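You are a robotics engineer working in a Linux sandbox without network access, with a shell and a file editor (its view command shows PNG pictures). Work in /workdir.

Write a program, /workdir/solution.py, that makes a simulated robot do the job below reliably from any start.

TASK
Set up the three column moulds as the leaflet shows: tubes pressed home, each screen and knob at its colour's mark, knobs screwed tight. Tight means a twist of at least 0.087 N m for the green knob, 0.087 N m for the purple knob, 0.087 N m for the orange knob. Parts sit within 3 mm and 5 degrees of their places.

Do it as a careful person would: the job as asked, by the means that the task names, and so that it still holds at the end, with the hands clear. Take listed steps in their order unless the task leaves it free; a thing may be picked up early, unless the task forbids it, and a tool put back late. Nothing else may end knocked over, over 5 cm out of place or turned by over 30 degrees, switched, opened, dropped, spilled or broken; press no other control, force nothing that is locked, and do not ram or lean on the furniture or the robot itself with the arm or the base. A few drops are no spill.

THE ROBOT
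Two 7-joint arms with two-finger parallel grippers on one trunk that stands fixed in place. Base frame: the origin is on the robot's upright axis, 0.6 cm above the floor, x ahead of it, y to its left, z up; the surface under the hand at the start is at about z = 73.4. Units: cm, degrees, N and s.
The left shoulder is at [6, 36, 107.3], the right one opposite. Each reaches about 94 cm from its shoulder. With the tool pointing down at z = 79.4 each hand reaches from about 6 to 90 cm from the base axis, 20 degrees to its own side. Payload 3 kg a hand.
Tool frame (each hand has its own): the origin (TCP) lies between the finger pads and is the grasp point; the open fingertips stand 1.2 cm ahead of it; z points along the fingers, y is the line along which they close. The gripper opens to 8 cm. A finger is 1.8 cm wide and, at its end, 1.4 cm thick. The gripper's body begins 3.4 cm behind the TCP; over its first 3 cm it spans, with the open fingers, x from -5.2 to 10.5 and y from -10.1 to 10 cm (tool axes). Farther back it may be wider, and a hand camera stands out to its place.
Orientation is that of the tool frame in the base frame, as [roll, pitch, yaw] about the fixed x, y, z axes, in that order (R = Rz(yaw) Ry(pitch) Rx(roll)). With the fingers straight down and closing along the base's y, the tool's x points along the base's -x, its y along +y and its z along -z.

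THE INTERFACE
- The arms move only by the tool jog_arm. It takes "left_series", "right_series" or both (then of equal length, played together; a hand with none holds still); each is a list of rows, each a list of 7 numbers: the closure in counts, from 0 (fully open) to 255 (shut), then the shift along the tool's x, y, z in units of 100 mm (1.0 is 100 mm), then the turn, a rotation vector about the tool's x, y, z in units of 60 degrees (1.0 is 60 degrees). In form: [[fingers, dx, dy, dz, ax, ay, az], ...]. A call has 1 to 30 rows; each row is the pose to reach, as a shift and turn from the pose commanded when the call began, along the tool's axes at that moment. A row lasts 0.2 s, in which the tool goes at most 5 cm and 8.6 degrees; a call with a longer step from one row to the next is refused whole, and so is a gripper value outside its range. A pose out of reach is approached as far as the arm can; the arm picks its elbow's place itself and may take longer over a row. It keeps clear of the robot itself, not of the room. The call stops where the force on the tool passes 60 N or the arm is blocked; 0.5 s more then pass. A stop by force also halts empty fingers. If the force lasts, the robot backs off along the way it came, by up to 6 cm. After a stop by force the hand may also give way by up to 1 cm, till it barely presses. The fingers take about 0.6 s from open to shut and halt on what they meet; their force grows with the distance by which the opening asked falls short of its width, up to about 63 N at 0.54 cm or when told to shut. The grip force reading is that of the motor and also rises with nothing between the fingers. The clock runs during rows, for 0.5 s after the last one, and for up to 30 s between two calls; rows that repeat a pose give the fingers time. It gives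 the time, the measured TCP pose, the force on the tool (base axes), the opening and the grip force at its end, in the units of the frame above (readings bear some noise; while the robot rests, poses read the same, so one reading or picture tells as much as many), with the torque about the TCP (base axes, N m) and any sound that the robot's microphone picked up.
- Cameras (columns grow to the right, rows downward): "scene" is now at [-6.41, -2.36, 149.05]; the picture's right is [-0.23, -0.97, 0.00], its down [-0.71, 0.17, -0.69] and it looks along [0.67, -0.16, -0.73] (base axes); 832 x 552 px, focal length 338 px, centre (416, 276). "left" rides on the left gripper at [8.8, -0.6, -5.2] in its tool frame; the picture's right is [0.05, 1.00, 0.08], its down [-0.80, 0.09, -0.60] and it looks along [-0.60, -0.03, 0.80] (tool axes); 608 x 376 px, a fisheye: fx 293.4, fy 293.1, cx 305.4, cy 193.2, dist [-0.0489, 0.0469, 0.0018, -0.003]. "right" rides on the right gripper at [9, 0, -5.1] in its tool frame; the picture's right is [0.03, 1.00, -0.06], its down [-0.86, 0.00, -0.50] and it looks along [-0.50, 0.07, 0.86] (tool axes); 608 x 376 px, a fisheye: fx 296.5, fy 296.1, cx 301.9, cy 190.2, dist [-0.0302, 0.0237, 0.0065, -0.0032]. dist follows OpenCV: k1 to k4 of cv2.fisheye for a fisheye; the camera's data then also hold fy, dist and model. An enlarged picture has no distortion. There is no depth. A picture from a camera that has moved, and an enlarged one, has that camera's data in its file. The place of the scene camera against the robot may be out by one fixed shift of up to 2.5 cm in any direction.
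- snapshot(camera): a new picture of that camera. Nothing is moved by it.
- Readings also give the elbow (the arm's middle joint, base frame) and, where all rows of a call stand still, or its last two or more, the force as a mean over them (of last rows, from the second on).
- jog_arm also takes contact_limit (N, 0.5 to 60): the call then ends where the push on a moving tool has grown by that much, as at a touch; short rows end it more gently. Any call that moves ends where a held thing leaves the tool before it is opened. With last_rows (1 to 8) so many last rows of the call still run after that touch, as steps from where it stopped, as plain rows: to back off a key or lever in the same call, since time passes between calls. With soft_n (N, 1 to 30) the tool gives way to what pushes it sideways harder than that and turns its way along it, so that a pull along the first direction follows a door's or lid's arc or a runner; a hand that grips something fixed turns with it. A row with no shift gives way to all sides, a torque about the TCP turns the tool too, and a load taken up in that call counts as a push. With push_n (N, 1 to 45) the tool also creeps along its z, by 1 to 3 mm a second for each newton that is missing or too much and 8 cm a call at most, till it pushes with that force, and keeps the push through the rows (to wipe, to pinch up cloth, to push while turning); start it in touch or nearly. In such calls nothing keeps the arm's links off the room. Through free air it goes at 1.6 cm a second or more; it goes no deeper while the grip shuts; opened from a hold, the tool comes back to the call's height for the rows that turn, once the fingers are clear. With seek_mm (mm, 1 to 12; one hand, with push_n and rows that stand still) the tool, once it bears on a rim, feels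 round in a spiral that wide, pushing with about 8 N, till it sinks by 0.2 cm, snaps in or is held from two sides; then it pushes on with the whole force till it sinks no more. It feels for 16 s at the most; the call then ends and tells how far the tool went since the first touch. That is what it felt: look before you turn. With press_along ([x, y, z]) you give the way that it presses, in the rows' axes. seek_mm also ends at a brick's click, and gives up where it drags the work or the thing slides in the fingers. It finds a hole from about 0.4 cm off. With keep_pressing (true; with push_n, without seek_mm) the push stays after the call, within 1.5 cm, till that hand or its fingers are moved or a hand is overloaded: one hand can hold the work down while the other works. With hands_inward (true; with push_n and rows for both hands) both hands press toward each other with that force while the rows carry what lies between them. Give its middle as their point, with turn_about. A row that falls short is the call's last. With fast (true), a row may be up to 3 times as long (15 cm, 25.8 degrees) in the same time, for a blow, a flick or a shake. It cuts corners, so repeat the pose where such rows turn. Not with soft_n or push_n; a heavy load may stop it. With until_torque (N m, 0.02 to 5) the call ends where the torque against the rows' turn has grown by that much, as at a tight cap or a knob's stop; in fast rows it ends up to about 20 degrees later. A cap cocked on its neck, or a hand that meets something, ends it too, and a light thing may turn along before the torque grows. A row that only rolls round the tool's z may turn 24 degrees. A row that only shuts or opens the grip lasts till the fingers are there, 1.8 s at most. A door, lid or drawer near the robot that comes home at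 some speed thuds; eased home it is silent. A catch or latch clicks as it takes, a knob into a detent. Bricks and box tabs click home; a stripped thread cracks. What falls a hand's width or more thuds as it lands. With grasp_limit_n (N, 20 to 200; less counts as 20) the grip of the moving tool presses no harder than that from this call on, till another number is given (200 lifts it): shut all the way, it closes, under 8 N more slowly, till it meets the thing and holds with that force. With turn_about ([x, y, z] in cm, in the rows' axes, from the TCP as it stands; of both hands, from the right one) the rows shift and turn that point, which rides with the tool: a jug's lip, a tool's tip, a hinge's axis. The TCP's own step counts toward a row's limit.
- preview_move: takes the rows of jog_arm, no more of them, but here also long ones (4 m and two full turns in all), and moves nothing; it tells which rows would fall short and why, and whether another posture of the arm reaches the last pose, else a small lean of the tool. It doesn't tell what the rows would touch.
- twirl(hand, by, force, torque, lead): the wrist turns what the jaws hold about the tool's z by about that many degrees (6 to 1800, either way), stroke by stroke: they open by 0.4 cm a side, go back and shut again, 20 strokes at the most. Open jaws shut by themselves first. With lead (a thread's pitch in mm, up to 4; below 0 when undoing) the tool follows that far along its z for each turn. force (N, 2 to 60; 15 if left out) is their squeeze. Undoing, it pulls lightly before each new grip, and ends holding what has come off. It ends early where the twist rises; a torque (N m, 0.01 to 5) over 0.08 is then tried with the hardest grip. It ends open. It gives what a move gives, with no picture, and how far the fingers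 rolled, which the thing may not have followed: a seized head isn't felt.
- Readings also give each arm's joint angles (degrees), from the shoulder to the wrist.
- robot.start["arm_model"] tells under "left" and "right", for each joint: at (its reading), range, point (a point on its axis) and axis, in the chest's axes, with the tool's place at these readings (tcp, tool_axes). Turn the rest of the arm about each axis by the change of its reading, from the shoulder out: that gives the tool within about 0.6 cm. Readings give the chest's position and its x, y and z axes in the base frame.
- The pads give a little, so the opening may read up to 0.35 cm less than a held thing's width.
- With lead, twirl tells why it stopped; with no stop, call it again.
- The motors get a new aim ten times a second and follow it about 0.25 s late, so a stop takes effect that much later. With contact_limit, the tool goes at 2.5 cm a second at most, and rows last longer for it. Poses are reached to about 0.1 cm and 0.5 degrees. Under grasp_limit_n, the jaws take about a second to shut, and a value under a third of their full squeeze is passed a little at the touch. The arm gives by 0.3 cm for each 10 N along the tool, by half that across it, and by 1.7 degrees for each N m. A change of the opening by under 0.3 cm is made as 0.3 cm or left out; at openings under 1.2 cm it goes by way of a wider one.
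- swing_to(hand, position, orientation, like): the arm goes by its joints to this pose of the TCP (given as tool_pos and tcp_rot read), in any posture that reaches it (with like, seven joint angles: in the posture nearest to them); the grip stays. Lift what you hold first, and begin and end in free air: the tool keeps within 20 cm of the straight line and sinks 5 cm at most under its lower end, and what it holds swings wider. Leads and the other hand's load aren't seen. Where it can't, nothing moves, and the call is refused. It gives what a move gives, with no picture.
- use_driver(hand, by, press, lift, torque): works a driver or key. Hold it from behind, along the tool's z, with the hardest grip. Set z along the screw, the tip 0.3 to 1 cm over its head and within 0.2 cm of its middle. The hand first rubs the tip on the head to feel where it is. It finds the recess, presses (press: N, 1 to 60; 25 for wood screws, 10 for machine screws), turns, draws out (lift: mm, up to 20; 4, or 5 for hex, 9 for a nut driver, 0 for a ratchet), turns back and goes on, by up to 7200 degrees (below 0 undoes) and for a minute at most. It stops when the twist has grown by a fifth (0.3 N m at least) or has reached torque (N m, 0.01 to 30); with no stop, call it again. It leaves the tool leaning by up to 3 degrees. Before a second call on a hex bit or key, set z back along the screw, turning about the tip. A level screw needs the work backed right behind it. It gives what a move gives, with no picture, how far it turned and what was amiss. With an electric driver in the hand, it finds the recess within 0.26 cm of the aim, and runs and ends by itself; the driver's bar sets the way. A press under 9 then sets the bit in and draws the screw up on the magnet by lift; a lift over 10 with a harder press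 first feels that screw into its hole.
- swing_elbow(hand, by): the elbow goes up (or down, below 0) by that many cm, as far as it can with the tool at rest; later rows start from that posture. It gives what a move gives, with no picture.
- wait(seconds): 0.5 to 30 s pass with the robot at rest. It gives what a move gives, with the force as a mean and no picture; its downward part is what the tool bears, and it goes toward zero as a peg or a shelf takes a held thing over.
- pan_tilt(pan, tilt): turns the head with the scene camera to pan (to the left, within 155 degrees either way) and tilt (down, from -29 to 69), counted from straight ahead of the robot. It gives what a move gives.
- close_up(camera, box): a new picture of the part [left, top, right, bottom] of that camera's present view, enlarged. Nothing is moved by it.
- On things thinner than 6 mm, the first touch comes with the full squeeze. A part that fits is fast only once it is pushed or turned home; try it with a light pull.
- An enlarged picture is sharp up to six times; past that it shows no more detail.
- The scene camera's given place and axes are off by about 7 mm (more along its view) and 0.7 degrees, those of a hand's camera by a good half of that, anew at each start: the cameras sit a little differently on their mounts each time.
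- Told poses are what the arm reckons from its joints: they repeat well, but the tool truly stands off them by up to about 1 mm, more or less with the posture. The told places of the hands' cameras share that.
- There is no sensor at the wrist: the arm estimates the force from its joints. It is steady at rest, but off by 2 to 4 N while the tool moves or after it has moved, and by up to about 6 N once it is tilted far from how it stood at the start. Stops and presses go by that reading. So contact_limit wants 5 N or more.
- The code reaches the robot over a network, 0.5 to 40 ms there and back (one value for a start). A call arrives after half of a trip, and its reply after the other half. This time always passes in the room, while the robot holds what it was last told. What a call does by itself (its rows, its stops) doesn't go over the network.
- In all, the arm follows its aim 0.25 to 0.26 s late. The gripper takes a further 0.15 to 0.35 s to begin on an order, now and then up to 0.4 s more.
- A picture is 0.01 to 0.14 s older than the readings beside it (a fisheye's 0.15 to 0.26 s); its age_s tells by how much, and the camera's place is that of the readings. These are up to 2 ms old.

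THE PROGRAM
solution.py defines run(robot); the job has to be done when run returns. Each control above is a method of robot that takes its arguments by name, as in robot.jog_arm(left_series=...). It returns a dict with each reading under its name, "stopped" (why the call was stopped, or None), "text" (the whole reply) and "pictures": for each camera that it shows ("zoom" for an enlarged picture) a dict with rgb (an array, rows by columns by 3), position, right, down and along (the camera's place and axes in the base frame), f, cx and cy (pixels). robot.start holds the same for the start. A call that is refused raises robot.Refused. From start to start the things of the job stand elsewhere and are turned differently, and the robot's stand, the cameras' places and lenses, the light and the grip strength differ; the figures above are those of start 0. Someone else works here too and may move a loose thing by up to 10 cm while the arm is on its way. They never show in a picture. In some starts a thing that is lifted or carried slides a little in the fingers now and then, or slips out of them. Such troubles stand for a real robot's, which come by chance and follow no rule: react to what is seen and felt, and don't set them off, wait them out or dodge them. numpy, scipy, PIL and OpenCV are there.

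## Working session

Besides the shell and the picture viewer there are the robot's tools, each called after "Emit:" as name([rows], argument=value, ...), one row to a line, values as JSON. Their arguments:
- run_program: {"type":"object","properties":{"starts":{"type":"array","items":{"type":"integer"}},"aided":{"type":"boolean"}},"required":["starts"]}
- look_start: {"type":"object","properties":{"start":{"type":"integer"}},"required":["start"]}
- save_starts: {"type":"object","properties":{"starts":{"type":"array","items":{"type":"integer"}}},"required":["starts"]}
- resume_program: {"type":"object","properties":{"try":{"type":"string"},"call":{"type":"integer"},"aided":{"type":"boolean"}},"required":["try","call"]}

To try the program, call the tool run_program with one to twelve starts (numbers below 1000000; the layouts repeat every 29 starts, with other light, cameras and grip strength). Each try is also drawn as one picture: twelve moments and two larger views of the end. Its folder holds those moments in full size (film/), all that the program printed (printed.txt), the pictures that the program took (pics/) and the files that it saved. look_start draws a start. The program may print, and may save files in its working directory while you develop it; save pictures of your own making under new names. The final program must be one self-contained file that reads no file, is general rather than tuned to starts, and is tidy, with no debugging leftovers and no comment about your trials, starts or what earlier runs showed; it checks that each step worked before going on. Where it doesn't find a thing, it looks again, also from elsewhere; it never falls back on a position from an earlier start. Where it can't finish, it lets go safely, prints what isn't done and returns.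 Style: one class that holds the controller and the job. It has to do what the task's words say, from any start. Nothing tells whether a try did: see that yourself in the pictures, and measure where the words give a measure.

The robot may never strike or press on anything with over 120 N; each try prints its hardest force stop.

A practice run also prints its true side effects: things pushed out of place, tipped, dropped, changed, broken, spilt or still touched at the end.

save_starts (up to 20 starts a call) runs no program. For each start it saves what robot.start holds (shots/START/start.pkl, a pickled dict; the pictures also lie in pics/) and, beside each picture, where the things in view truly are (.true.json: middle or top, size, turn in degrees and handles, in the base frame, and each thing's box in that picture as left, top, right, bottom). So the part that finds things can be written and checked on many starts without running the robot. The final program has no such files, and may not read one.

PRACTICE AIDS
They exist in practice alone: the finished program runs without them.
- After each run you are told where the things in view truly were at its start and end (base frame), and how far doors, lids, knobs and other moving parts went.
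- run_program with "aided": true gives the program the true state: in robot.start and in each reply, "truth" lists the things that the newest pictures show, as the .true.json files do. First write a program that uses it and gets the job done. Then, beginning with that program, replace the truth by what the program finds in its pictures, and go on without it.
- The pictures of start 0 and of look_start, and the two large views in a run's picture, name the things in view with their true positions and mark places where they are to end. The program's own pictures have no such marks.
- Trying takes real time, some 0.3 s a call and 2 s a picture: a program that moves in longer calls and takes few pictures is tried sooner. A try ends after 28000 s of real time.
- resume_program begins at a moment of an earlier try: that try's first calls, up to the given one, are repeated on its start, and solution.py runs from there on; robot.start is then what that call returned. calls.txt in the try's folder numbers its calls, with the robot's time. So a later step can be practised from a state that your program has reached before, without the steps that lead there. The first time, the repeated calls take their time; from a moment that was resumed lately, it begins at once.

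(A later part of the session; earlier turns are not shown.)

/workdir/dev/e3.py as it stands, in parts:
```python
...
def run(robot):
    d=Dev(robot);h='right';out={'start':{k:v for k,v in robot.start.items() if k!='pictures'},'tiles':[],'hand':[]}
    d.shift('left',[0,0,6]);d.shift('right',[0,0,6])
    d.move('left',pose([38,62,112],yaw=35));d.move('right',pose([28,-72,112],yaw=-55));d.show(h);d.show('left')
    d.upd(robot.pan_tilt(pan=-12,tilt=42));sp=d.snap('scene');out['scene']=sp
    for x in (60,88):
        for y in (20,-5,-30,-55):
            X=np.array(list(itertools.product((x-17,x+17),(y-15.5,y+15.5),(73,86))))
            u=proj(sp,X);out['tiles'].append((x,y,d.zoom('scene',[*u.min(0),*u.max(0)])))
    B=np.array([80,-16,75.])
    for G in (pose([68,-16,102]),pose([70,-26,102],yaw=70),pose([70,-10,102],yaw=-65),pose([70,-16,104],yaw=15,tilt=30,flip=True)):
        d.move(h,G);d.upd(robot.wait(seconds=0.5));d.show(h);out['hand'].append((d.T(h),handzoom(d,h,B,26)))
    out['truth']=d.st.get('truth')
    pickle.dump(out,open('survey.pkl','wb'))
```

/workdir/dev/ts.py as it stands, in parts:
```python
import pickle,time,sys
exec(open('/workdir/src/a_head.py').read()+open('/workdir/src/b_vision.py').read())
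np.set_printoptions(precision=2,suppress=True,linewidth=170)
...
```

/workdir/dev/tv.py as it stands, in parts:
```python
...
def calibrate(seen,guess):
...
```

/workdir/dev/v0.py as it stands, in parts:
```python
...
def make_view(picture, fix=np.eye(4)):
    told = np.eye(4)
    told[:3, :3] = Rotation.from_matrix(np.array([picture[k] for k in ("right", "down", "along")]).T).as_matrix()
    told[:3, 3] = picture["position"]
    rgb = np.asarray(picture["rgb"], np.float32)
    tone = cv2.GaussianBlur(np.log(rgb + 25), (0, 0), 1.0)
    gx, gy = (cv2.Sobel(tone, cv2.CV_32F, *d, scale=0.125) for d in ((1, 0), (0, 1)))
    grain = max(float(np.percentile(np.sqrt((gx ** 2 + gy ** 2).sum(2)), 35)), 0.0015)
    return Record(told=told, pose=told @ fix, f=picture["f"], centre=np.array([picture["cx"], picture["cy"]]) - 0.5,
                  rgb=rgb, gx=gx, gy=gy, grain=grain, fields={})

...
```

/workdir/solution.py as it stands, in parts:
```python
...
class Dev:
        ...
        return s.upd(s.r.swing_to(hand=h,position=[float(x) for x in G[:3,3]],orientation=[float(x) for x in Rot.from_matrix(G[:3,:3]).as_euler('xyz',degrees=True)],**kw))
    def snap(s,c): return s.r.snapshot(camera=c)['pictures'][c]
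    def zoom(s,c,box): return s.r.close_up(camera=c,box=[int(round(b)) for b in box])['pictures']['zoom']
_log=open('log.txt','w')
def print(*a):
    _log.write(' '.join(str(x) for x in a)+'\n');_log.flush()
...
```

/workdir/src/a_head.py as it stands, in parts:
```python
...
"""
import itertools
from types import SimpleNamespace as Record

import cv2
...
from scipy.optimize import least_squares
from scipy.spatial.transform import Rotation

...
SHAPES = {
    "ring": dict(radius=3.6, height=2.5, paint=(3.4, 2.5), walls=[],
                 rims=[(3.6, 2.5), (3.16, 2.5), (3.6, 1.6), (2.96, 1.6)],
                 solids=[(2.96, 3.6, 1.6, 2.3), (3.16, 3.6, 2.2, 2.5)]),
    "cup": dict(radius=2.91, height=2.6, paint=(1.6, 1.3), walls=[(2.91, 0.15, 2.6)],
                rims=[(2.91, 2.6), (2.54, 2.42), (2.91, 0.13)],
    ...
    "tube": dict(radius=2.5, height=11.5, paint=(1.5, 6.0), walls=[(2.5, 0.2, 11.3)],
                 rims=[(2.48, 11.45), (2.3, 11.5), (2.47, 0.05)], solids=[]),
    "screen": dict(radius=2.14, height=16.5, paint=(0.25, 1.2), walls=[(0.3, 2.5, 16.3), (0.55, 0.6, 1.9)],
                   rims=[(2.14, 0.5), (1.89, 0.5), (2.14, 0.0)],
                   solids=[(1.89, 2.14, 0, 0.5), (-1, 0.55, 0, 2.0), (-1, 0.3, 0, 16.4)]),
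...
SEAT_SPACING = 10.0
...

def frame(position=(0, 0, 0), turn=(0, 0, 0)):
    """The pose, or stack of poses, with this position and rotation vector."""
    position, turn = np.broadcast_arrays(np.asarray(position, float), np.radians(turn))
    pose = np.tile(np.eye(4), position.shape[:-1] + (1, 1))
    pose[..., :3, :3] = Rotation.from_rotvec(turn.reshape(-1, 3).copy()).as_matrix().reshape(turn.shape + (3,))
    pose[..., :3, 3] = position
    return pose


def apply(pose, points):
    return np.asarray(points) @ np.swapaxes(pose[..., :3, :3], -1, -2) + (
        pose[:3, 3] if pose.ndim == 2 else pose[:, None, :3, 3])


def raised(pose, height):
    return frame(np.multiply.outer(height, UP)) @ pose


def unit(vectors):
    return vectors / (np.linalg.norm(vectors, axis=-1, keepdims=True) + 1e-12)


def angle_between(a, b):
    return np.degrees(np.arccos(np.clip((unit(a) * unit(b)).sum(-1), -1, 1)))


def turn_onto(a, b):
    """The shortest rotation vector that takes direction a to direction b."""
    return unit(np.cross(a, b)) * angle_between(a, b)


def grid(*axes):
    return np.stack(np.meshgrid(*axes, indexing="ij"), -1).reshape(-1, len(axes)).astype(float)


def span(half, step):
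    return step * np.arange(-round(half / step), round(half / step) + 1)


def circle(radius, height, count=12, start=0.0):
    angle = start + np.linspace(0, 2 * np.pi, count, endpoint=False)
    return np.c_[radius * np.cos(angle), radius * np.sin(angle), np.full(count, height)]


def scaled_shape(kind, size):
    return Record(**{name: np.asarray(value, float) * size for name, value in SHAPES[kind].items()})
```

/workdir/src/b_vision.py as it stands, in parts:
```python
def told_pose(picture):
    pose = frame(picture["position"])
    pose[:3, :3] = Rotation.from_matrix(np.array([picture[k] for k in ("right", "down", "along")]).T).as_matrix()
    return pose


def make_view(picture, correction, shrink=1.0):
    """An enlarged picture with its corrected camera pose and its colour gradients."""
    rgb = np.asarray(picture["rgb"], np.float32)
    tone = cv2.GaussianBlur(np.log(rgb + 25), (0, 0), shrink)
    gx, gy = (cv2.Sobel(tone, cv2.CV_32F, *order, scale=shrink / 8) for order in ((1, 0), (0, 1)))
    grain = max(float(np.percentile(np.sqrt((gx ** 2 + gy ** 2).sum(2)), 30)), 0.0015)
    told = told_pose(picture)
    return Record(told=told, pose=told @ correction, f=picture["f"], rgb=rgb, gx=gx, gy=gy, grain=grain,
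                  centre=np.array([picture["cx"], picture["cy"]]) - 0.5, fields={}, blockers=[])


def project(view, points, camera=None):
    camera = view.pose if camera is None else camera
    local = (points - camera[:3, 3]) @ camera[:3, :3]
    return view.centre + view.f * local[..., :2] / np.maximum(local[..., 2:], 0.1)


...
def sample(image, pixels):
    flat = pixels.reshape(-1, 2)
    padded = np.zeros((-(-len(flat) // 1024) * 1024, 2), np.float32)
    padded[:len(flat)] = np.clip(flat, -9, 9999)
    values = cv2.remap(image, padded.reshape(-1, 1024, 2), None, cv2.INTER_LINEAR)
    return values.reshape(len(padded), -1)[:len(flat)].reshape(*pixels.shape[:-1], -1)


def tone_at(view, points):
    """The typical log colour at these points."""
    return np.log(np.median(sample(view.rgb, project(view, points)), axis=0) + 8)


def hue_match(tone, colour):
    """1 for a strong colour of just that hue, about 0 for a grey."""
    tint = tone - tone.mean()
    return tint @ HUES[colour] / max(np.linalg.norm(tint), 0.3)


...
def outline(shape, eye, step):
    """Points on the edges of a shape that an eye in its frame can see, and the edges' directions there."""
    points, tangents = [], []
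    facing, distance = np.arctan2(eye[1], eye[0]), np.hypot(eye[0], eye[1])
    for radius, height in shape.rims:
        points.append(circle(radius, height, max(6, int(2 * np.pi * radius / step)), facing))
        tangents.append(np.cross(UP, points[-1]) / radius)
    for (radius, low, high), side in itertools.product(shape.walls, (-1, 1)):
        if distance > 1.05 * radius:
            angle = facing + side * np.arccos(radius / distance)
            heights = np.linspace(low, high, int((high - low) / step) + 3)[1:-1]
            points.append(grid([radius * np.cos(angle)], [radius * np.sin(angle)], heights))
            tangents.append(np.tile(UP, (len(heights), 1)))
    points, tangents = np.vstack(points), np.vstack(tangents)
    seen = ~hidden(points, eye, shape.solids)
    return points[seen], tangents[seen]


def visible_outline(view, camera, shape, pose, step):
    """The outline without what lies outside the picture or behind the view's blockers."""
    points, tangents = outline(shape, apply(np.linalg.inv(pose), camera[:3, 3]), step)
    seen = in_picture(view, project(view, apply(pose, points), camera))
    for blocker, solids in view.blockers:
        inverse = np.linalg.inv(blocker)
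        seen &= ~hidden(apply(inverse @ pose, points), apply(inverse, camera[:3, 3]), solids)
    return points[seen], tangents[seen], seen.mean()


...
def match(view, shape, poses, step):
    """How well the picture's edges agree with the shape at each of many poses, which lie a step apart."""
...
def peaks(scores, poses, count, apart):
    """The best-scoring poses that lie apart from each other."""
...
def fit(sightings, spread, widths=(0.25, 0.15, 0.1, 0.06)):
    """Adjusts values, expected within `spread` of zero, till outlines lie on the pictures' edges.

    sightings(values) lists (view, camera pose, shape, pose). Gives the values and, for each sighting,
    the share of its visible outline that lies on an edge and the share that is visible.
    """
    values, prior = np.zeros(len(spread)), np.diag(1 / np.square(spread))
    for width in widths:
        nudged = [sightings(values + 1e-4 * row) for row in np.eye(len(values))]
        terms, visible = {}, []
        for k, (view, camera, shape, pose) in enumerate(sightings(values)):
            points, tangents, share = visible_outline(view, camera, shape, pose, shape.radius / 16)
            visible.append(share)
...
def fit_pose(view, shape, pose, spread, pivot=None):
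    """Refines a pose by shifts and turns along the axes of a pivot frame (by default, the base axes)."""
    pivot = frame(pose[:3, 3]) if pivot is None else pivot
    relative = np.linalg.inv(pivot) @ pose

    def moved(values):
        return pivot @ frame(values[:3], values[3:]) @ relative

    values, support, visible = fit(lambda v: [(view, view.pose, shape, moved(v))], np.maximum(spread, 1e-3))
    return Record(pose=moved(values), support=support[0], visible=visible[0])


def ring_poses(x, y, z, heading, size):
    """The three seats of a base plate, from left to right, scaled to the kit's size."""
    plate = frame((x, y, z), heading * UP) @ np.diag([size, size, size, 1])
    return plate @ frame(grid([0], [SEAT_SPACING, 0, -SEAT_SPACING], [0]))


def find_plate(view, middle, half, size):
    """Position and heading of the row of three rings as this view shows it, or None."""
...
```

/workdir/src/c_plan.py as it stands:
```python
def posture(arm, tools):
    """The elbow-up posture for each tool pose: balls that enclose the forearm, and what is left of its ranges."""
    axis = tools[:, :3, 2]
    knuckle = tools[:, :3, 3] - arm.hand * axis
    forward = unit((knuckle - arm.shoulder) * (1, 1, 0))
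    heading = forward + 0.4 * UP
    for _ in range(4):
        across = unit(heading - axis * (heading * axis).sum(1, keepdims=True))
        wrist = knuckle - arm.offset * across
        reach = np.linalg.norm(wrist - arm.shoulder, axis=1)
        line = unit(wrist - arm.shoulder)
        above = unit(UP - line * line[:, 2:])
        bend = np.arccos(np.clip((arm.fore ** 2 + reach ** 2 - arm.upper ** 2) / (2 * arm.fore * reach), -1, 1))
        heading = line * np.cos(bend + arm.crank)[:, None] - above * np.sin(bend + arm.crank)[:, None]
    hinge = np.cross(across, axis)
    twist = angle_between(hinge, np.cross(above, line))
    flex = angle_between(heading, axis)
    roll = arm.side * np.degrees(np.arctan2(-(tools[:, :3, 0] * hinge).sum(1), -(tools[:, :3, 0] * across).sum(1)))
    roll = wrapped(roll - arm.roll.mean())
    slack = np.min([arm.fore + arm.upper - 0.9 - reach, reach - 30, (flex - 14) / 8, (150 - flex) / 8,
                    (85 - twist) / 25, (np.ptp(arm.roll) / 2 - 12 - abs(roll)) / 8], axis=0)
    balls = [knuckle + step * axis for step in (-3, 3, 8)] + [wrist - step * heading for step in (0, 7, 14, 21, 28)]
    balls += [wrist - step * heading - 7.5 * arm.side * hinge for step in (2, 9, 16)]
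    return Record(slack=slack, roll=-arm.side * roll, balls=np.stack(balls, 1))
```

View /tmp/m.png

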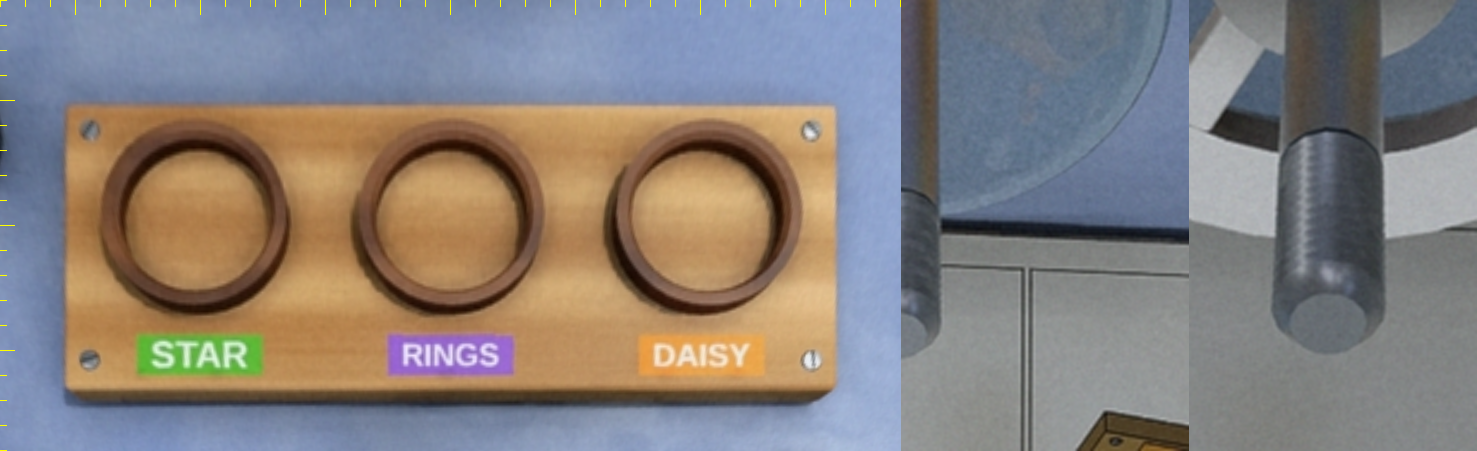

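```bash
cd /workdir; python3 - <<'E'
import re
s=open('src/a_head.py').read()
s=s.replace('''rims=[(2.48, 11.45), (2.3, 11.5), (2.47, 0.05)], solids=[]),''','''rims=[(2.48, 11.45), (2.3, 11.5), (2.49, 0.05)], solids=[(2.3, 2.48, 0.05, 11.45)]),''')
s=s.replace('''rims=[(2.14, 0.5), (1.89, 0.5), (2.14, 0.0)],''','''rims=[(2.14, 0.5), (1.89, 0.5), (2.14, 0.0), (0.3, 15.3), (0.205, 16.5)],''')
a=s.index('STEPS =');b=s.index('def frame')
s=s[:a]+'''# seat: height of the fitted part over the table; entry: how much higher it first meets the column;
# width: where the fingers take it; grips: heights on its axis for the grasp point, the best first.
STEPS = {
    "cup": Record(seat=1.6, entry=0.9, width=5.82, grips=(2.6, 1.8, 0.8)),
    "tube": Record(seat=2.1, entry=2.1, width=5.0, grips=(10.2,)),
    "screen": Record(seat=2.1, entry=11.5, width=0.6, grips=(14.9, 7.0)),
    "guide": Record(seat=12.7, entry=5.9, width=5.82, grips=(1.7, 0.3)),
    "knob": Record(seat=18.15, entry=0.45, width=2.7, grips=(2.0, 0.8)),
}
COLOURED = ("screen", "knob")
HUES = {"green": (-0.13, 0.77, -0.63), "purple": (0.16, -0.77, 0.62), "orange": (0.62, 0.15, -0.77)}
PLATE = Record(front=-6.5, back=4.8, side=15.4, top=1.6, label=-5.2, spacing=10.0)
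THREAD = Record(pitch=0.1, travel=0.53)
TABLE_HEIGHT = 73.9
WORK_AREA = Record(x=(43.0, 105.0), y=(-70.0, 38.0))

# The gripper's body and its camera, as boxes (low corner, high corner) in the tool frame.
HAND_BOXES = [((-2.4, -10.3, -6.0), (2.4, 10.3, -3.35)), ((-3.2, -10.3, -11.0), (3.2, 10.3, -5.0)),
              ((-5.2, -2.4, -9.5), (0.0, 2.4, -5.4)), ((7.2, -2.7, -8.5), (11.7, 2.7, -3.5)),
              ((0.0, -2.7, -13.0), (11.7, 2.7, -6.5))]
FULL_GAP = 8.0
ARM_RADIUS = 5.5
ARM_GIVE = 0.06
LEANS = (0, 6, 12, 18, 25, 35, 45, 56, 125, 135)
AZIMUTH_STEP = 15
PARKING = {"left": ((38, 62, 112), 35), "right": ((28, -72, 112), -55)}
# Where each hand looks at the plate from to calibrate its camera: place against the plate, azimuth, lean.
VIEWPOINTS = {
    "right": [((-9, -12, 23), 0, 0), ((-10, -8, 23), 100, 0), ((-20, 0, 25), 10, 24),
              ((-9, 10, 23), 0, 0), ((-10, 4, 23), -65, 0), ((-16, 0, 24), 0, -22)],
    "left": [((-18, 14, 24), -35, 10), ((-16, 16, 24), -105, 0)],
}
UP = np.array([0.0, 0.0, 1.0])


class Setback(Exception):
    """A step did not work; the message says which."""


'''+s[b:]
s=s.replace('''def grid(''','''def wrapped(angle):
    return (angle + 180) % 360 - 180


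def turn_of(pose):
    return np.degrees(Rotation.from_matrix(pose[..., :3, :3]).as_rotvec())


def grid(''')
open('src/a_head.py','w').write(s)
s=open('src/b_vision.py').read()
s=s.replace('[SEAT_SPACING, 0, -SEAT_SPACING]','[PLATE.spacing, 0, -PLATE.spacing]')
s=s.replace('def make_view(picture, correction, shrink=1.0):','def make_view(picture, correction):').replace('(0, 0), shrink)','(0, 0), 1.0)').replace('scale=shrink / 8','scale=1 / 8')
s=s.replace('max(6, int(2 * np.pi * radius / step))','max(6, int(2 * np.pi * max(radius, 0.6) / step))')
s=s.replace('''    return Record(pose=moved(values), support=support[0], visible=visible[0])
''','''    return Record(pose=moved(values), support=support[0], visible=visible[0, 0], length=visible[0, 1])


def locate(view, shape, pose, spread, pivot=None):
    """Finds a thing that is expected within about twice the spread of a pose."""
    pivot = frame(pose[:3, 3]) if pivot is None else pivot
    steps = grid(*(span(2 * value, step) for value, step in zip(spread, (0.15, 0.15, 0.15, 2, 2, 2))))
    poses = pivot @ frame(steps[:, :3], steps[:, 3:]) @ np.linalg.inv(pivot) @ pose
    found = [fit_pose(view, shape, start, spread, pivot)
             for start in [pose] + peaks(match(view, shape, poses, 0.15), poses, 3, 0.3)]
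    best = max(found, key=lambda sighting: sighting.support)
    return best if best.support > found[0].support + 0.05 else found[0]


def colour_of(view, shape, pose):
    tone = tone_at(view, apply(pose, circle(*shape.paint)))
    colour = max(HUES, key=lambda name: hue_match(tone, name))
    return colour if hue_match(tone, colour) > 0.55 else None


def fallen_poses(kind, size):
    """The ways that a part lies on the table other than upright: on its side, by heading, or upside down."""
    shape = scaled_shape(kind, size)
    if kind == "screen":
        lying = frame(shape.radius * UP, (0, 90 + np.degrees(np.arctan((shape.radius - 0.3) / shape.height)), 0))
    else:
        lying = frame((-shape.height / 2, 0, shape.radius), (0, 90, 0))
    poses = list(frame(turn=np.outer(np.arange(0, 180 if kind == "tube" else 360, 7.5), UP)) @ lying)
    return poses + ([] if kind in ("tube", "screen") else [frame(shape.height * UP, (180, 0, 0))])


def table_spread(pose, shift):
    """How far a part that rests on a level surface may be from where it is thought to be."""
    return (shift, shift, 0.03, 0, 0, 0 if abs(pose[2, 2]) > 0.9 else 4)


def find_parts(view, kind, size, spots, rests, step):
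    """Sightings of parts of one kind that rest in one of the given ways at one of the spots."""
    shape, sightings = scaled_shape(kind, size), []
    places = frame(spots)
    scores = np.array([match(view, shape, places @ rest, step) for rest in rests])
    for pose in peaks(scores.max(0), places @ np.array(rests)[scores.argmax(0)], 8, 1.5):
        found = fit_pose(view, shape, pose, table_spread(pose, 0.4))
        found.kind, found.colour = kind, colour_of(view, shape, found.pose) if kind in COLOURED else None
        if is_convincing(found) and found.visible > 0.7 and (found.colour or kind not in COLOURED):
            sightings.append(found)
    return sightings


def is_convincing(sighting):
    return sighting.support > (0.48 if sighting.kind == "tube" else 0.58)
''')
s=s.replace("return points[seen], tangents[seen], seen.mean()","return points[seen], tangents[seen], (seen.mean(), seen.sum() * step)")
s=s.replace("the share of its visible outline that lies on an edge and the share that is visible.","the share of its visible outline that lies on an edge, and the share and length that are visible.")
s+='''def map_table(view, height, silhouettes):
    """Points of bare table, and points that cover whatever stands on it besides the given outlines.

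    Along each bearing from the camera, a long stretch that is not of the table's colour is a standing thing.
    """
    eye = view.pose[:3, 3]
    bearings, ranges = np.radians(np.arange(-52, 36, 0.5)), np.arange(45, 190, 0.5)
    outward = np.c_[np.cos(bearings), np.sin(bearings), 0 * bearings]
    points = np.r_[eye[:2], height] + outward[:, None] * ranges[:, None]
    pixels = project(view, points)
    covered = np.zeros(view.rgb.shape[:2], np.float32)
    for corners in silhouettes:
        cv2.fillConvexPoly(covered, cv2.convexHull(np.int32(project(view, corners))), 1)
    known = sample(cv2.dilate(covered, np.ones((9, 9))), pixels)[..., 0] > 0
    tone = np.log(sample(cv2.GaussianBlur(view.rgb, (0, 0), 1.5), pixels) + 8)
    tone -= np.median(tone[in_work_area(points, -12) & ~known], axis=0)
    light = tone.mean(-1)
    foreign = ((np.linalg.norm(tone - light[..., None], axis=-1) > 0.13) | (light > 0.25) | (light < -0.7)) & ~known
    standing = cv2.morphologyEx(cv2.morphologyEx(np.uint8(foreign), cv2.MORPH_CLOSE, np.ones((3, 7))),
                                cv2.MORPH_OPEN, np.ones((5, 17))) > 0
    walls = [np.zeros((0, 3))]
    for k in range(0, len(bearings), 2):
        feet = np.flatnonzero(standing[k, 1:] & ~standing[k, :-1] & (points[k, 1:, 0] > np.mean(WORK_AREA.x)))
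        if len(feet):
            far = feet[0] + np.argmin(np.r_[standing[k, feet[0] + 1:], False])
            rise = np.arange(0, min((eye[2] - height) * (1 - ranges[feet[0]] / ranges[far]), 29), 2.0)
            walls.append(points[k, feet[0]] + np.outer(rise, UP + 0.27 * outward[k]))
    bare = cv2.erode(np.uint8(~foreign & (light > -0.35) | known), np.ones((17, 25))) > 0
    return points[::4, ::6][(bare & in_work_area(points))[::4, ::6]], np.vstack(walls)


def in_work_area(points, margin=0.0):
    low, high = np.transpose([WORK_AREA.x, WORK_AREA.y])
    return ((points[..., :2] > low - margin) & (points[..., :2] < high + margin)).all(-1)


'''
open('src/b_vision.py','w').write(s)
s=open('src/c_plan.py').read()
s='''def read_arm(start, hand):
    """The lengths of an arm and the range of its last joint."""
    model = start["arm_model"][hand]
    points, axis = np.array(model["point"]), np.array(model["tool_axes"][2])
    shoulder, elbow, wrist = points[0], points[3], points[4]
    return Record(shoulder=start["chest position"] + shoulder @ np.array(start["chest axes"]),
                  side=np.sign(shoulder[1]), roll=np.array(model["range"][6]),
                  upper=np.linalg.norm(elbow - shoulder), fore=np.linalg.norm(wrist - elbow),
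                  hand=(model["tcp"] - wrist) @ axis, offset=np.linalg.norm(np.cross(model["tcp"] - wrist, axis)),
                  crank=np.arccos(abs(unit(wrist - elbow) @ model["axis"][4])))


'''+s.replace("(flex - 14) / 8","(flex - 10) / 8")+'''

def pointing(position, azimuth, lean):
    """A tool pose with the fingers down, leaning toward the azimuth; the camera is on the opposite side."""
    return frame(position, np.multiply.outer(azimuth, UP)) @ frame(turn=np.multiply.outer(180.0 - lean, (0, 1, 0)))


def surface(kind, size):
    """Points that cover a part closely enough to keep the hand off it."""
    shape = scaled_shape(kind, size)
    rings = list(shape.rims) + [(radius, height) for radius, low, high in shape.walls
                                for height in np.arange(low + 1.5, high, 1.5)]
    return np.vstack([circle(radius, height, 12 if radius > 1 else 4) for radius, height in rings])


def finger_boxes(gap):
    return [((-0.9, low, back), (0.9, low + thickness, front))
            for thickness, back, front in ((1.8, -0.8, 1.2), (2.7, -3.4, -0.8))
            for low in (gap / 2, -gap / 2 - thickness)]


def part_boxes(kind, size):
    """Boxes in a part's own frame that enclose it."""
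    shape = scaled_shape(kind, size)
    sections = [(shape.radius, 2.0), (0.3, shape.height)] if kind == "screen" else [(shape.radius, shape.height)]
    return [((-radius, -radius, 0), (radius, radius, height)) for radius, height in sections]


def box_distance(poses, boxes, points):
    """For each pose, how far the boxes in its frame stay from the nearest of the points."""
    boxes = np.asarray(boxes, np.float32)
    nearest = np.full(len(poses), 9.0)
    for k in np.array_split(np.arange(len(poses)), len(poses) // 48 + 1):
        offsets = (points - poses[k, None, :3, 3]).astype(np.float32)
        near = ((offsets ** 2).sum(2) < (np.linalg.norm(abs(boxes).max((0, 1))) + 3) ** 2).any(0)
        x, y, z = np.einsum("npj,nji->inp", offsets[:, near], poses[k, :3, :3].astype(np.float32), optimize=True)
        for (cx, cy, cz), (hx, hy, hz) in zip(boxes.mean(1), np.ptp(boxes, axis=1) / 2):
            outside = np.maximum(np.maximum(abs(x - cx) - hx, abs(y - cy) - hy), abs(z - cz) - hz)
            nearest[k] = np.minimum(nearest[k], outside.min(1, initial=9.0))
    return nearest


def lowest(poses, boxes):
    corners = np.vstack([grid(*np.transpose(box)) for box in boxes])
    return (poses[:, 2, :3] @ corners.T).min(1) + poses[:, 2, 3]


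def room(arm, tools, gap, obstacles, table):
    """What is left at each tool pose of the arm's ranges and of the margins to the obstacles; below 0 is too little."""
    stance, fingers = posture(arm, tools), finger_boxes(gap)
    left = np.min([stance.slack, lowest(tools, HAND_BOXES) - table - 0.7, 50 * (lowest(tools, fingers) - table - 0.15),
                   stance.balls[..., 2].min(1) - table - ARM_RADIUS - 1], axis=0)
    k = left > -0.5
    if k.any():
        balls = cKDTree(obstacles).query(stance.balls[k], distance_upper_bound=12)[0].min(1)
        left[k] = np.min([left[k], balls - ARM_RADIUS - 1.5, box_distance(tools[k], HAND_BOXES, obstacles) - 1.0,
                          2 * (box_distance(tools[k], fingers, obstacles) - 0.4)], axis=0)
    left[~k] -= 5
    return left


def grasps_for(kind, size):
    """The (height, lean) of each grasp at which the part stays clear of the gripper's body."""
    grasps = grid(np.array(STEPS[kind].grips) * size, sorted({sign * lean for lean in LEANS for sign in (-1, 1)}))
    tools = pointing(np.outer(grasps[:, 0], UP), 0 * grasps[:, 0], grasps[:, 1])
    return grasps[box_distance(tools, HAND_BOXES, surface(kind, size)) > 0.3]


def stances(arm, pose, grasps, rises, gap, obstacles, table, steepest, picking=False):
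    """Tool poses for a part at a pose, by grasp and by azimuth round its axis, with the room and cost of each."""
    azimuths = np.arange(0, 360, AZIMUTH_STEP)
    height, lean = np.repeat(grasps, len(azimuths), axis=0).T
    tools = pose @ pointing(np.outer(height, UP), np.tile(azimuths, len(grasps)), lean)
    if picking:
        tools[:, 2, 3] += np.clip(table + 0.3 - lowest(tools, finger_boxes(gap)), 0, 0.6)
    tilt = angle_between(tools[:, :3, 2], -UP)
    left = np.where((tilt < steepest) & (abs(tools[:, 2, 1]) < 0.15), 9.0, -9.0)
    for rise in rises:
        k = left > 0
        if k.any():
            left[k] = np.minimum(left[k], room(arm, raised(tools[k], rise), gap, obstacles, table))
    cost = tilt / 12 + 1.5 * np.clip(1.5 - left, 0, 2) ** 2 + abs(posture(arm, tools).roll + 30 * arm.side) / 120
    shape = (len(grasps), len(azimuths))
    return Record(tools=tools.reshape(*shape, 4, 4), room=left.reshape(shape),
                  cost=np.where(left > 0, cost, np.inf).reshape(shape))


def straight(start, goal, step):
    """Poses at most a step apart on the straight way between two poses that are turned much alike."""
    shift, turn = goal[:3, 3] - start[:3, 3], turn_of(np.linalg.inv(start) @ goal)
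    count = int(max(np.linalg.norm(shift) / step, np.linalg.norm(turn) / 6)) + 1
    share = np.arange(1, count + 1)[:, None] / count
    return frame(share * shift) @ start @ frame(turn=share * turn)


def sweep(arm, start, goal):
    """Like `straight`, for any two poses: the hand rolls the way that its last joint allows."""
    ends = np.array([start, goal])
    leans = np.array([turn_onto(-UP, end[:3, 2]) for end in ends])
    level = frame(turn=-leans) @ ends
    yaw = np.diff(np.degrees(np.arctan2(level[:, 1, 0], level[:, 0, 0])))[0]
    x, y, _ = (ends[:, :3, 3] - arm.shoulder).T
    likely = np.diff(np.degrees(np.arctan2(y, x)) - posture(arm, ends).roll)[0]
    yaw = likely + wrapped(yaw - likely)
    shift = goal[:3, 3] - start[:3, 3]
    count = int(max(np.linalg.norm(shift) / 3.5, (abs(yaw) + np.linalg.norm(leans[1] - leans[0])) / 7)) + 1
    share = np.arange(1, count + 1)[:, None] / count
    level[0, :3, 3] = 0
    return (frame(start[:3, 3] + share * shift, leans[0] + share * (leans[1] - leans[0]))
            @ frame(turn=share * yaw * UP) @ level[0])


def route(arm, start, goal, gap, obstacles, table, load=None):
    """The shortest clear way up, across and down between two tool poses; load is (its boxes, its pose in the tool)."""
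    def drawn_in(pose, distance):
        return frame(distance * unit((arm.shoulder - pose[:3, 3]) * (1, 1, 0))) @ pose

    floor, best = max(start[2, 3], goal[2, 3]), (-0.5, None)
    detours = grid([0, 12], [0, 12], np.arange(0, max(table + 39 - floor, 1), 3))
    for first, last, rise in detours[np.argsort(detours @ (1, 1, 2), kind="stable")]:
        leave, arrive = drawn_in(start, first), drawn_in(goal, last)
        over = [raised(pose, floor + rise - pose[2, 3]) for pose in (leave, arrive)]
        legs = [(start, leave), (leave, over[0]), over, (over[1], arrive), (arrive, goal)]
        path = np.vstack([sweep(arm, *leg) if leg is over else straight(*leg, 2.5)
                          for leg in legs if leg is over or not np.allclose(*leg)])
        left = room(arm, path, gap, obstacles, table).min()
        across = (np.linalg.norm(path[:, None, :2, 3] - [start[:2, 3], goal[:2, 3]], axis=2) > 0.1).all(1)
        if load and left > best[0] and across.any():
            swept = np.vstack([path[across], over])
            left = min(left, box_distance(swept @ load[1], load[0], obstacles).min() - 1.2)
        if left > 0:
            return path
        if left > best[0] + 0.05:
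            best = (left, path)
    return best[1]


'''
open('src/c_plan.py','w').write(s)
s=open('src/a_head.py').read().replace("from scipy.spatial.transform","from scipy.spatial import cKDTree\nfrom scipy.spatial.transform");open('src/a_head.py','w').write(s)
E
```

```text
(no output)
```

```bash
cd /workdir; cat > src/d_job.py <<'E'
class MouldSetter:
    """The controller of both arms, what it knows of the table, and the job."""

    def __init__(self, robot):
        self.robot = robot
        self.state = dict(robot.start)
        self.arms = {hand: read_arm(robot.start, hand) for hand in ("right", "left")}
        self.openings = dict.fromkeys(self.arms, FULL_GAP)
        self.lenses = dict(robot.start["pictures"])
        self.mounts = {hand: np.linalg.inv(self.tool(hand)) @ told_pose(self.lenses[hand]) for hand in self.arms}
        self.corrections = dict.fromkeys(self.lenses, np.eye(4))
        self.table, self.size, self.plate = TABLE_HEIGHT, 1.0, None
        self.fixtures, self.bare = np.zeros((1, 3)), None
        self.seats, self.loose, self.doubted, self.dropped = [], [], [], set()
        self.held = None
        self.chance = np.random.default_rng(0)

    # The job

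    def run(self):
        try:
            self.find_seats()
            self.survey()
            for kind in STEPS:
                self.do_step(kind)
        except Setback as setback:
            print(f"Stopped: {setback}.")
        self.recover()
        for seat in self.seats:
            missing = [kind for kind in STEPS if kind not in seat.parts]
            if missing:
                print(f"Not done: the {seat.colour} mould lacks its {', '.join(missing)}.")
            elif not seat.tight:
                print(f"Not done: the {seat.colour} knob is not tight.")
        if self.seats and all(seat.tight for seat in self.seats):
            print("All three moulds are set up.")

    def do_step(self, kind):
        """Fits a part of this kind to every mould that is ready for it."""
        for _ in range(18):
            ready = [seat for seat in self.seats if len(seat.parts) == list(STEPS).index(kind)]
            slack = [seat for seat in self.seats if "knob" in seat.parts and not seat.tight]
            move = None
            try:
                if slack:
                    self.tighten(slack[0])
                elif ready:
                    move = self.choose_move(kind, ready)
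                    self.log_move(move)  #dev
                    self.pick(move)
                    self.place(move)
                else:
                    return
            except Setback as setback:
                print(f"Looking again: {setback}.")
                self.log('SETBACK', setback)  #dev
                self.recover()
                if move and move.seat:
                    self.check_landing(move.part, move.seat)
                self.survey()

    def pick(self, move):
        hand, part = move.hand, move.part
        width = STEPS[part.kind].width * self.size
        self.openings[hand] = self.gap_for(part.kind, picking=True)
        self.travel(hand, raised(move.pick, HOVER))
        found = self.examine(hand, part, table_spread(part.pose, 0.7))
        if not found:
            self.doubted.append(part)
            raise Setback(f"the {part.kind} is not where it was seen")
        grasp = found.pose @ np.linalg.inv(part.pose) @ move.pick
        part.pose = found.pose @ np.linalg.inv(part.pose) @ move.origin
        self.settle(hand, raised(grasp, HOVER - 1))
        if self.feel_toward(hand, grasp, 0.5) > 0.4:
            raise Setback(f"the fingers met something on the way to the {part.kind}")
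        self.settle(hand, grasp)
        self.set_fingers(hand, 0, grasp_limit_n=45)
        self.log_state(hand, 'gripped %.2f' % width)  #dev
        if abs(self.gap(hand) - width) > 0.35:
            self.dropped.add(part.kind)
            raise Setback(f"the fingers did not close on the {part.kind}")
        self.loose = [other for other in self.loose if other is not part]
        self.held = Record(hand=hand, part=part, pose=np.linalg.inv(self.tool(hand)) @ part.pose)
        self.held.pose[1, 3] = 0
        self.follow(hand, straight(self.tool(hand), raised(grasp, HOVER), 1.5))

    def place(self, move):
        hand, part, seat = move.hand, move.part, move.seat
        entry, hover = self.heights_for(part.kind, seat)
        self.travel(hand, raised(move.place, hover))
        for attempt in range(4):
            mouth, home = self.aim(move)
            self.settle(hand, raised(mouth, entry + 0.8))
            idle = self.force(hand)
            short = self.feel_toward(hand, raised(mouth, max(entry - 2, -0.6)), 0.25)
            if short < 0.3 and entry > 1.4:
                self.feel_toward(hand, raised(home, -0.6), 0.5)
            self.log_state(hand, 'lowered %.2f' % (self.tool(hand)[2, 3] - home[2, 3]))  #dev
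            if attempt and self.tool(hand)[2, 3] - home[2, 3] > 0.3:
                self.push(hand, np.zeros((2, 6)), 10, seek_mm=4)
                self.unload(hand, idle)
                self.log_state(hand, 'sought %.2f' % (self.tool(hand)[2, 3] - home[2, 3]))  #dev
            if self.tool(hand)[2, 3] - home[2, 3] < 0.3 or not seat:
                break
            self.follow(hand, straight(self.tool(hand), raised(mouth, hover), 1.5))
        else:
            raise Setback(f"the {part.kind} did not go into its place")
        if seat and part.kind == "tube":
            self.press_home(hand, idle)
        self.release(hand, self.gap_for(part.kind, picking=False))
        found = self.examine(hand, part, (0.15, 0.15, 0.3, 1.5, 1.5, 0) if seat else table_spread(part.pose, 0.7))
        if not found or seat and not self.sits_home(found, seat):
            self.dropped.add(part.kind)
            raise Setback(f"the {part.kind} did not stay where it was put")
        part.pose = found.pose
        if seat:
            seat.parts[part.kind] = part
        else:
            self.loose.append(part)

    def aim(self, move):
        """Sees how the part sits in the fingers and where it goes: the tool poses in line with mouth and column."""
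        hand, part, seat = move.hand, move.part, move.seat
        tool, shape = self.tool(hand), scaled_shape(part.kind, self.size)
        part.pose = tool @ self.held.pose
        entry = raised(move.goal, self.heights_for(part.kind, seat)[0] - 1)
        view = self.look(hand, np.vstack([self.points_of(part), apply(entry, circle(shape.radius + 0.7, 0))]))
        view.blockers = self.blockers(hand, part)
        found = locate(view, shape, part.pose, (0.3, 0.02, 0.5, 0.3, 4, 0.3), tool)
        self.log_fit('in hand', found, part.pose, tool)  #dev
        if found.support > 0.4:
            part.pose, self.held.pose = found.pose, np.linalg.inv(tool) @ found.pose
        places = [move.goal[:3, 3]] * 2
        if seat:
            ring = Record(kind="ring", pose=frame(seat.position))
            top = list(seat.parts.values())[-1] if seat.parts else ring
            places = [np.r_[self.mouth_of(top, view, hand), move.goal[2, 3]]] * 2
            if part.kind == "guide":
                places[1] = np.r_[self.mouth_of(seat.parts["tube"], view, hand), move.goal[2, 3]]
        upright = frame(turn=turn_onto(part.pose[:3, 2], move.goal[:3, 2])) @ frame(-part.pose[:3, 3]) @ tool
        mouth, home = frame(places) @ upright
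        if seat and part.kind == "guide":
            # The rod would reach the palm first, so the guide is let go just over the tube and slides the rest.
            tip = self.table + (STEPS["guide"].seat + STEPS["guide"].entry) * self.size
            home[2, 3] = max(home[2, 3], tip + HAND_BOXES[0][1][2] + 0.7)
        return mouth, home

    def mouth_of(self, part, view, hand):
        """Where this view shows the middle of the top of a fitted part."""
        view.blockers = self.blockers(hand, part)
        pose = frame(apply(part.pose, SHAPES[part.kind]["height"] * self.size * UP) * (1, 1, 0) + part.pose[2, 3] * UP)
        found = locate(view, scaled_shape(part.kind, self.size), pose, (0.15, 0.15, 0.01, 0, 0, 0))
        self.log_fit('mouth ' + part.kind, found, pose)  #dev
        if found.support < 0.4 or np.linalg.norm(found.pose[:3, 3] - pose[:3, 3]) > 0.4:
            return pose[:2, 3]
        return (found.pose[:2, 3] + pose[:2, 3]) / 2

    def press_home(self, hand, idle):
        """Pushes the held tube harder step by step till it snaps in or the push is beyond what any fit needs."""
        snapped = "snap" in self.state["text"]
        self.set_fingers(hand, 0, grasp_limit_n=200)
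        for _ in range(20):
            self.jog(hand, np.outer((0.5, 1), np.r_[-5 * ARM_GIVE * self.tool(hand)[2, :3], 0, 0, 0]))
            self.log_state(hand, 'press')  #dev
            if snapped or self.force(hand) - idle > 48:
                break
            snapped = "snap" in self.state["text"]
        self.unload(hand, idle)

    def sits_home(self, part, seat):
        miss = part.pose[:3, 3] - self.home_of(part.kind, seat)[:3, 3]
        return np.hypot(*miss[:2]) < 0.45 and abs(miss[2]) < 0.35 and angle_between(part.pose[:3, 2], UP) < 5

    def tighten(self, seat):
        """Runs a knob down and tightens it. Pushing down on it keeps the screen from turning along."""
        stroke = self.plan_stroke(seat)
        self.log('stroke', stroke.hand, stroke.angle, stroke.tool[:3, 2])  #dev
        self.travel(stroke.hand, raised(stroke.tool, HOVER))
        tops = [self.feel_top(stroke)]
        self.turn_knob(stroke, 360 * THREAD.travel / THREAD.pitch, 15)
        tops.append(self.feel_top(stroke))
        for _ in range(8):
            self.turn_knob(stroke, 260, 38)
            tops.append(self.feel_top(stroke))
            self.log('tops', (np.array(tops) - self.table) / self.size)  #dev
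            if tops[-2] - tops[-1] < 0.4 * THREAD.pitch:
                break
        seat.tight = tops[0] - tops[-1] > THREAD.travel / 2
        self.follow(stroke.hand, straight(self.tool(stroke.hand), raised(stroke.tool, HOVER), 1.5))
        if not seat.tight:
            del seat.parts["knob"]
            raise Setback(f"the {seat.colour} knob did not take the thread")

    def turn_knob(self, stroke, angle, push):
        hand, count = stroke.hand, int(np.ceil(angle / stroke.angle))
        axis = -stroke.tool[2, :3].round(6)
        steps = int(angle / count / (18 if axis[2] == 1 else 8)) + 1
        rows = np.outer(np.arange(1, steps + 1) / steps * angle / count, np.r_[0, 0, 0, axis])
        self.set_fingers(hand, self.gap_for("knob", picking=False))
        for _ in range(count):
            self.settle(hand, stroke.tool)
            idle = self.force(hand)
            self.set_fingers(hand, 0, grasp_limit_n=200)
            self.log_state(hand, 'regrip')  #dev
            if self.gap(hand) < 0.8 * STEPS["knob"].width * self.size:
                raise Setback("the knob is not between the fingers")
            self.push(hand, np.vstack([np.zeros((3, 6)), rows]), push)
            self.log_state(hand, 'turned %d' % push)  #dev
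            self.unload(hand, idle)
            self.set_fingers(hand, self.gap_for("knob", picking=False))
            self.jog(hand, -rows)

    def feel_top(self, stroke):
        """The height of the knob's top, felt with the shut fingertips."""
        corners = apply(stroke.tool, grid((-0.9, 0.9), [0], [1.2]))
        tip = corners[corners[:, 2] < corners[:, 2].min() + 0.01].mean(0)
        above = frame(stroke.tool[:3, 3] + 1.8 * UP - tip) @ stroke.tool
        self.settle(stroke.hand, raised(stroke.tool, above[2, 3] - stroke.tool[2, 3]))
        self.set_fingers(stroke.hand, 0)
        self.settle(stroke.hand, above)
        idle = self.force(stroke.hand)
        self.feel_toward(stroke.hand, raised(above, -2.4), 0.25)
        self.push(stroke.hand, np.zeros((4, 6)), 10)
        height = self.tool(stroke.hand)[2, 3] + tip[2] - stroke.tool[2, 3]
        self.log_state(stroke.hand, 'top')  #dev
        self.unload(stroke.hand, idle)
        self.settle(stroke.hand, raised(stroke.tool, above[2, 3] - stroke.tool[2, 3]))
        return height

    def recover(self):
        """Sets down what is held, opens the hands and takes them clear of the table."""
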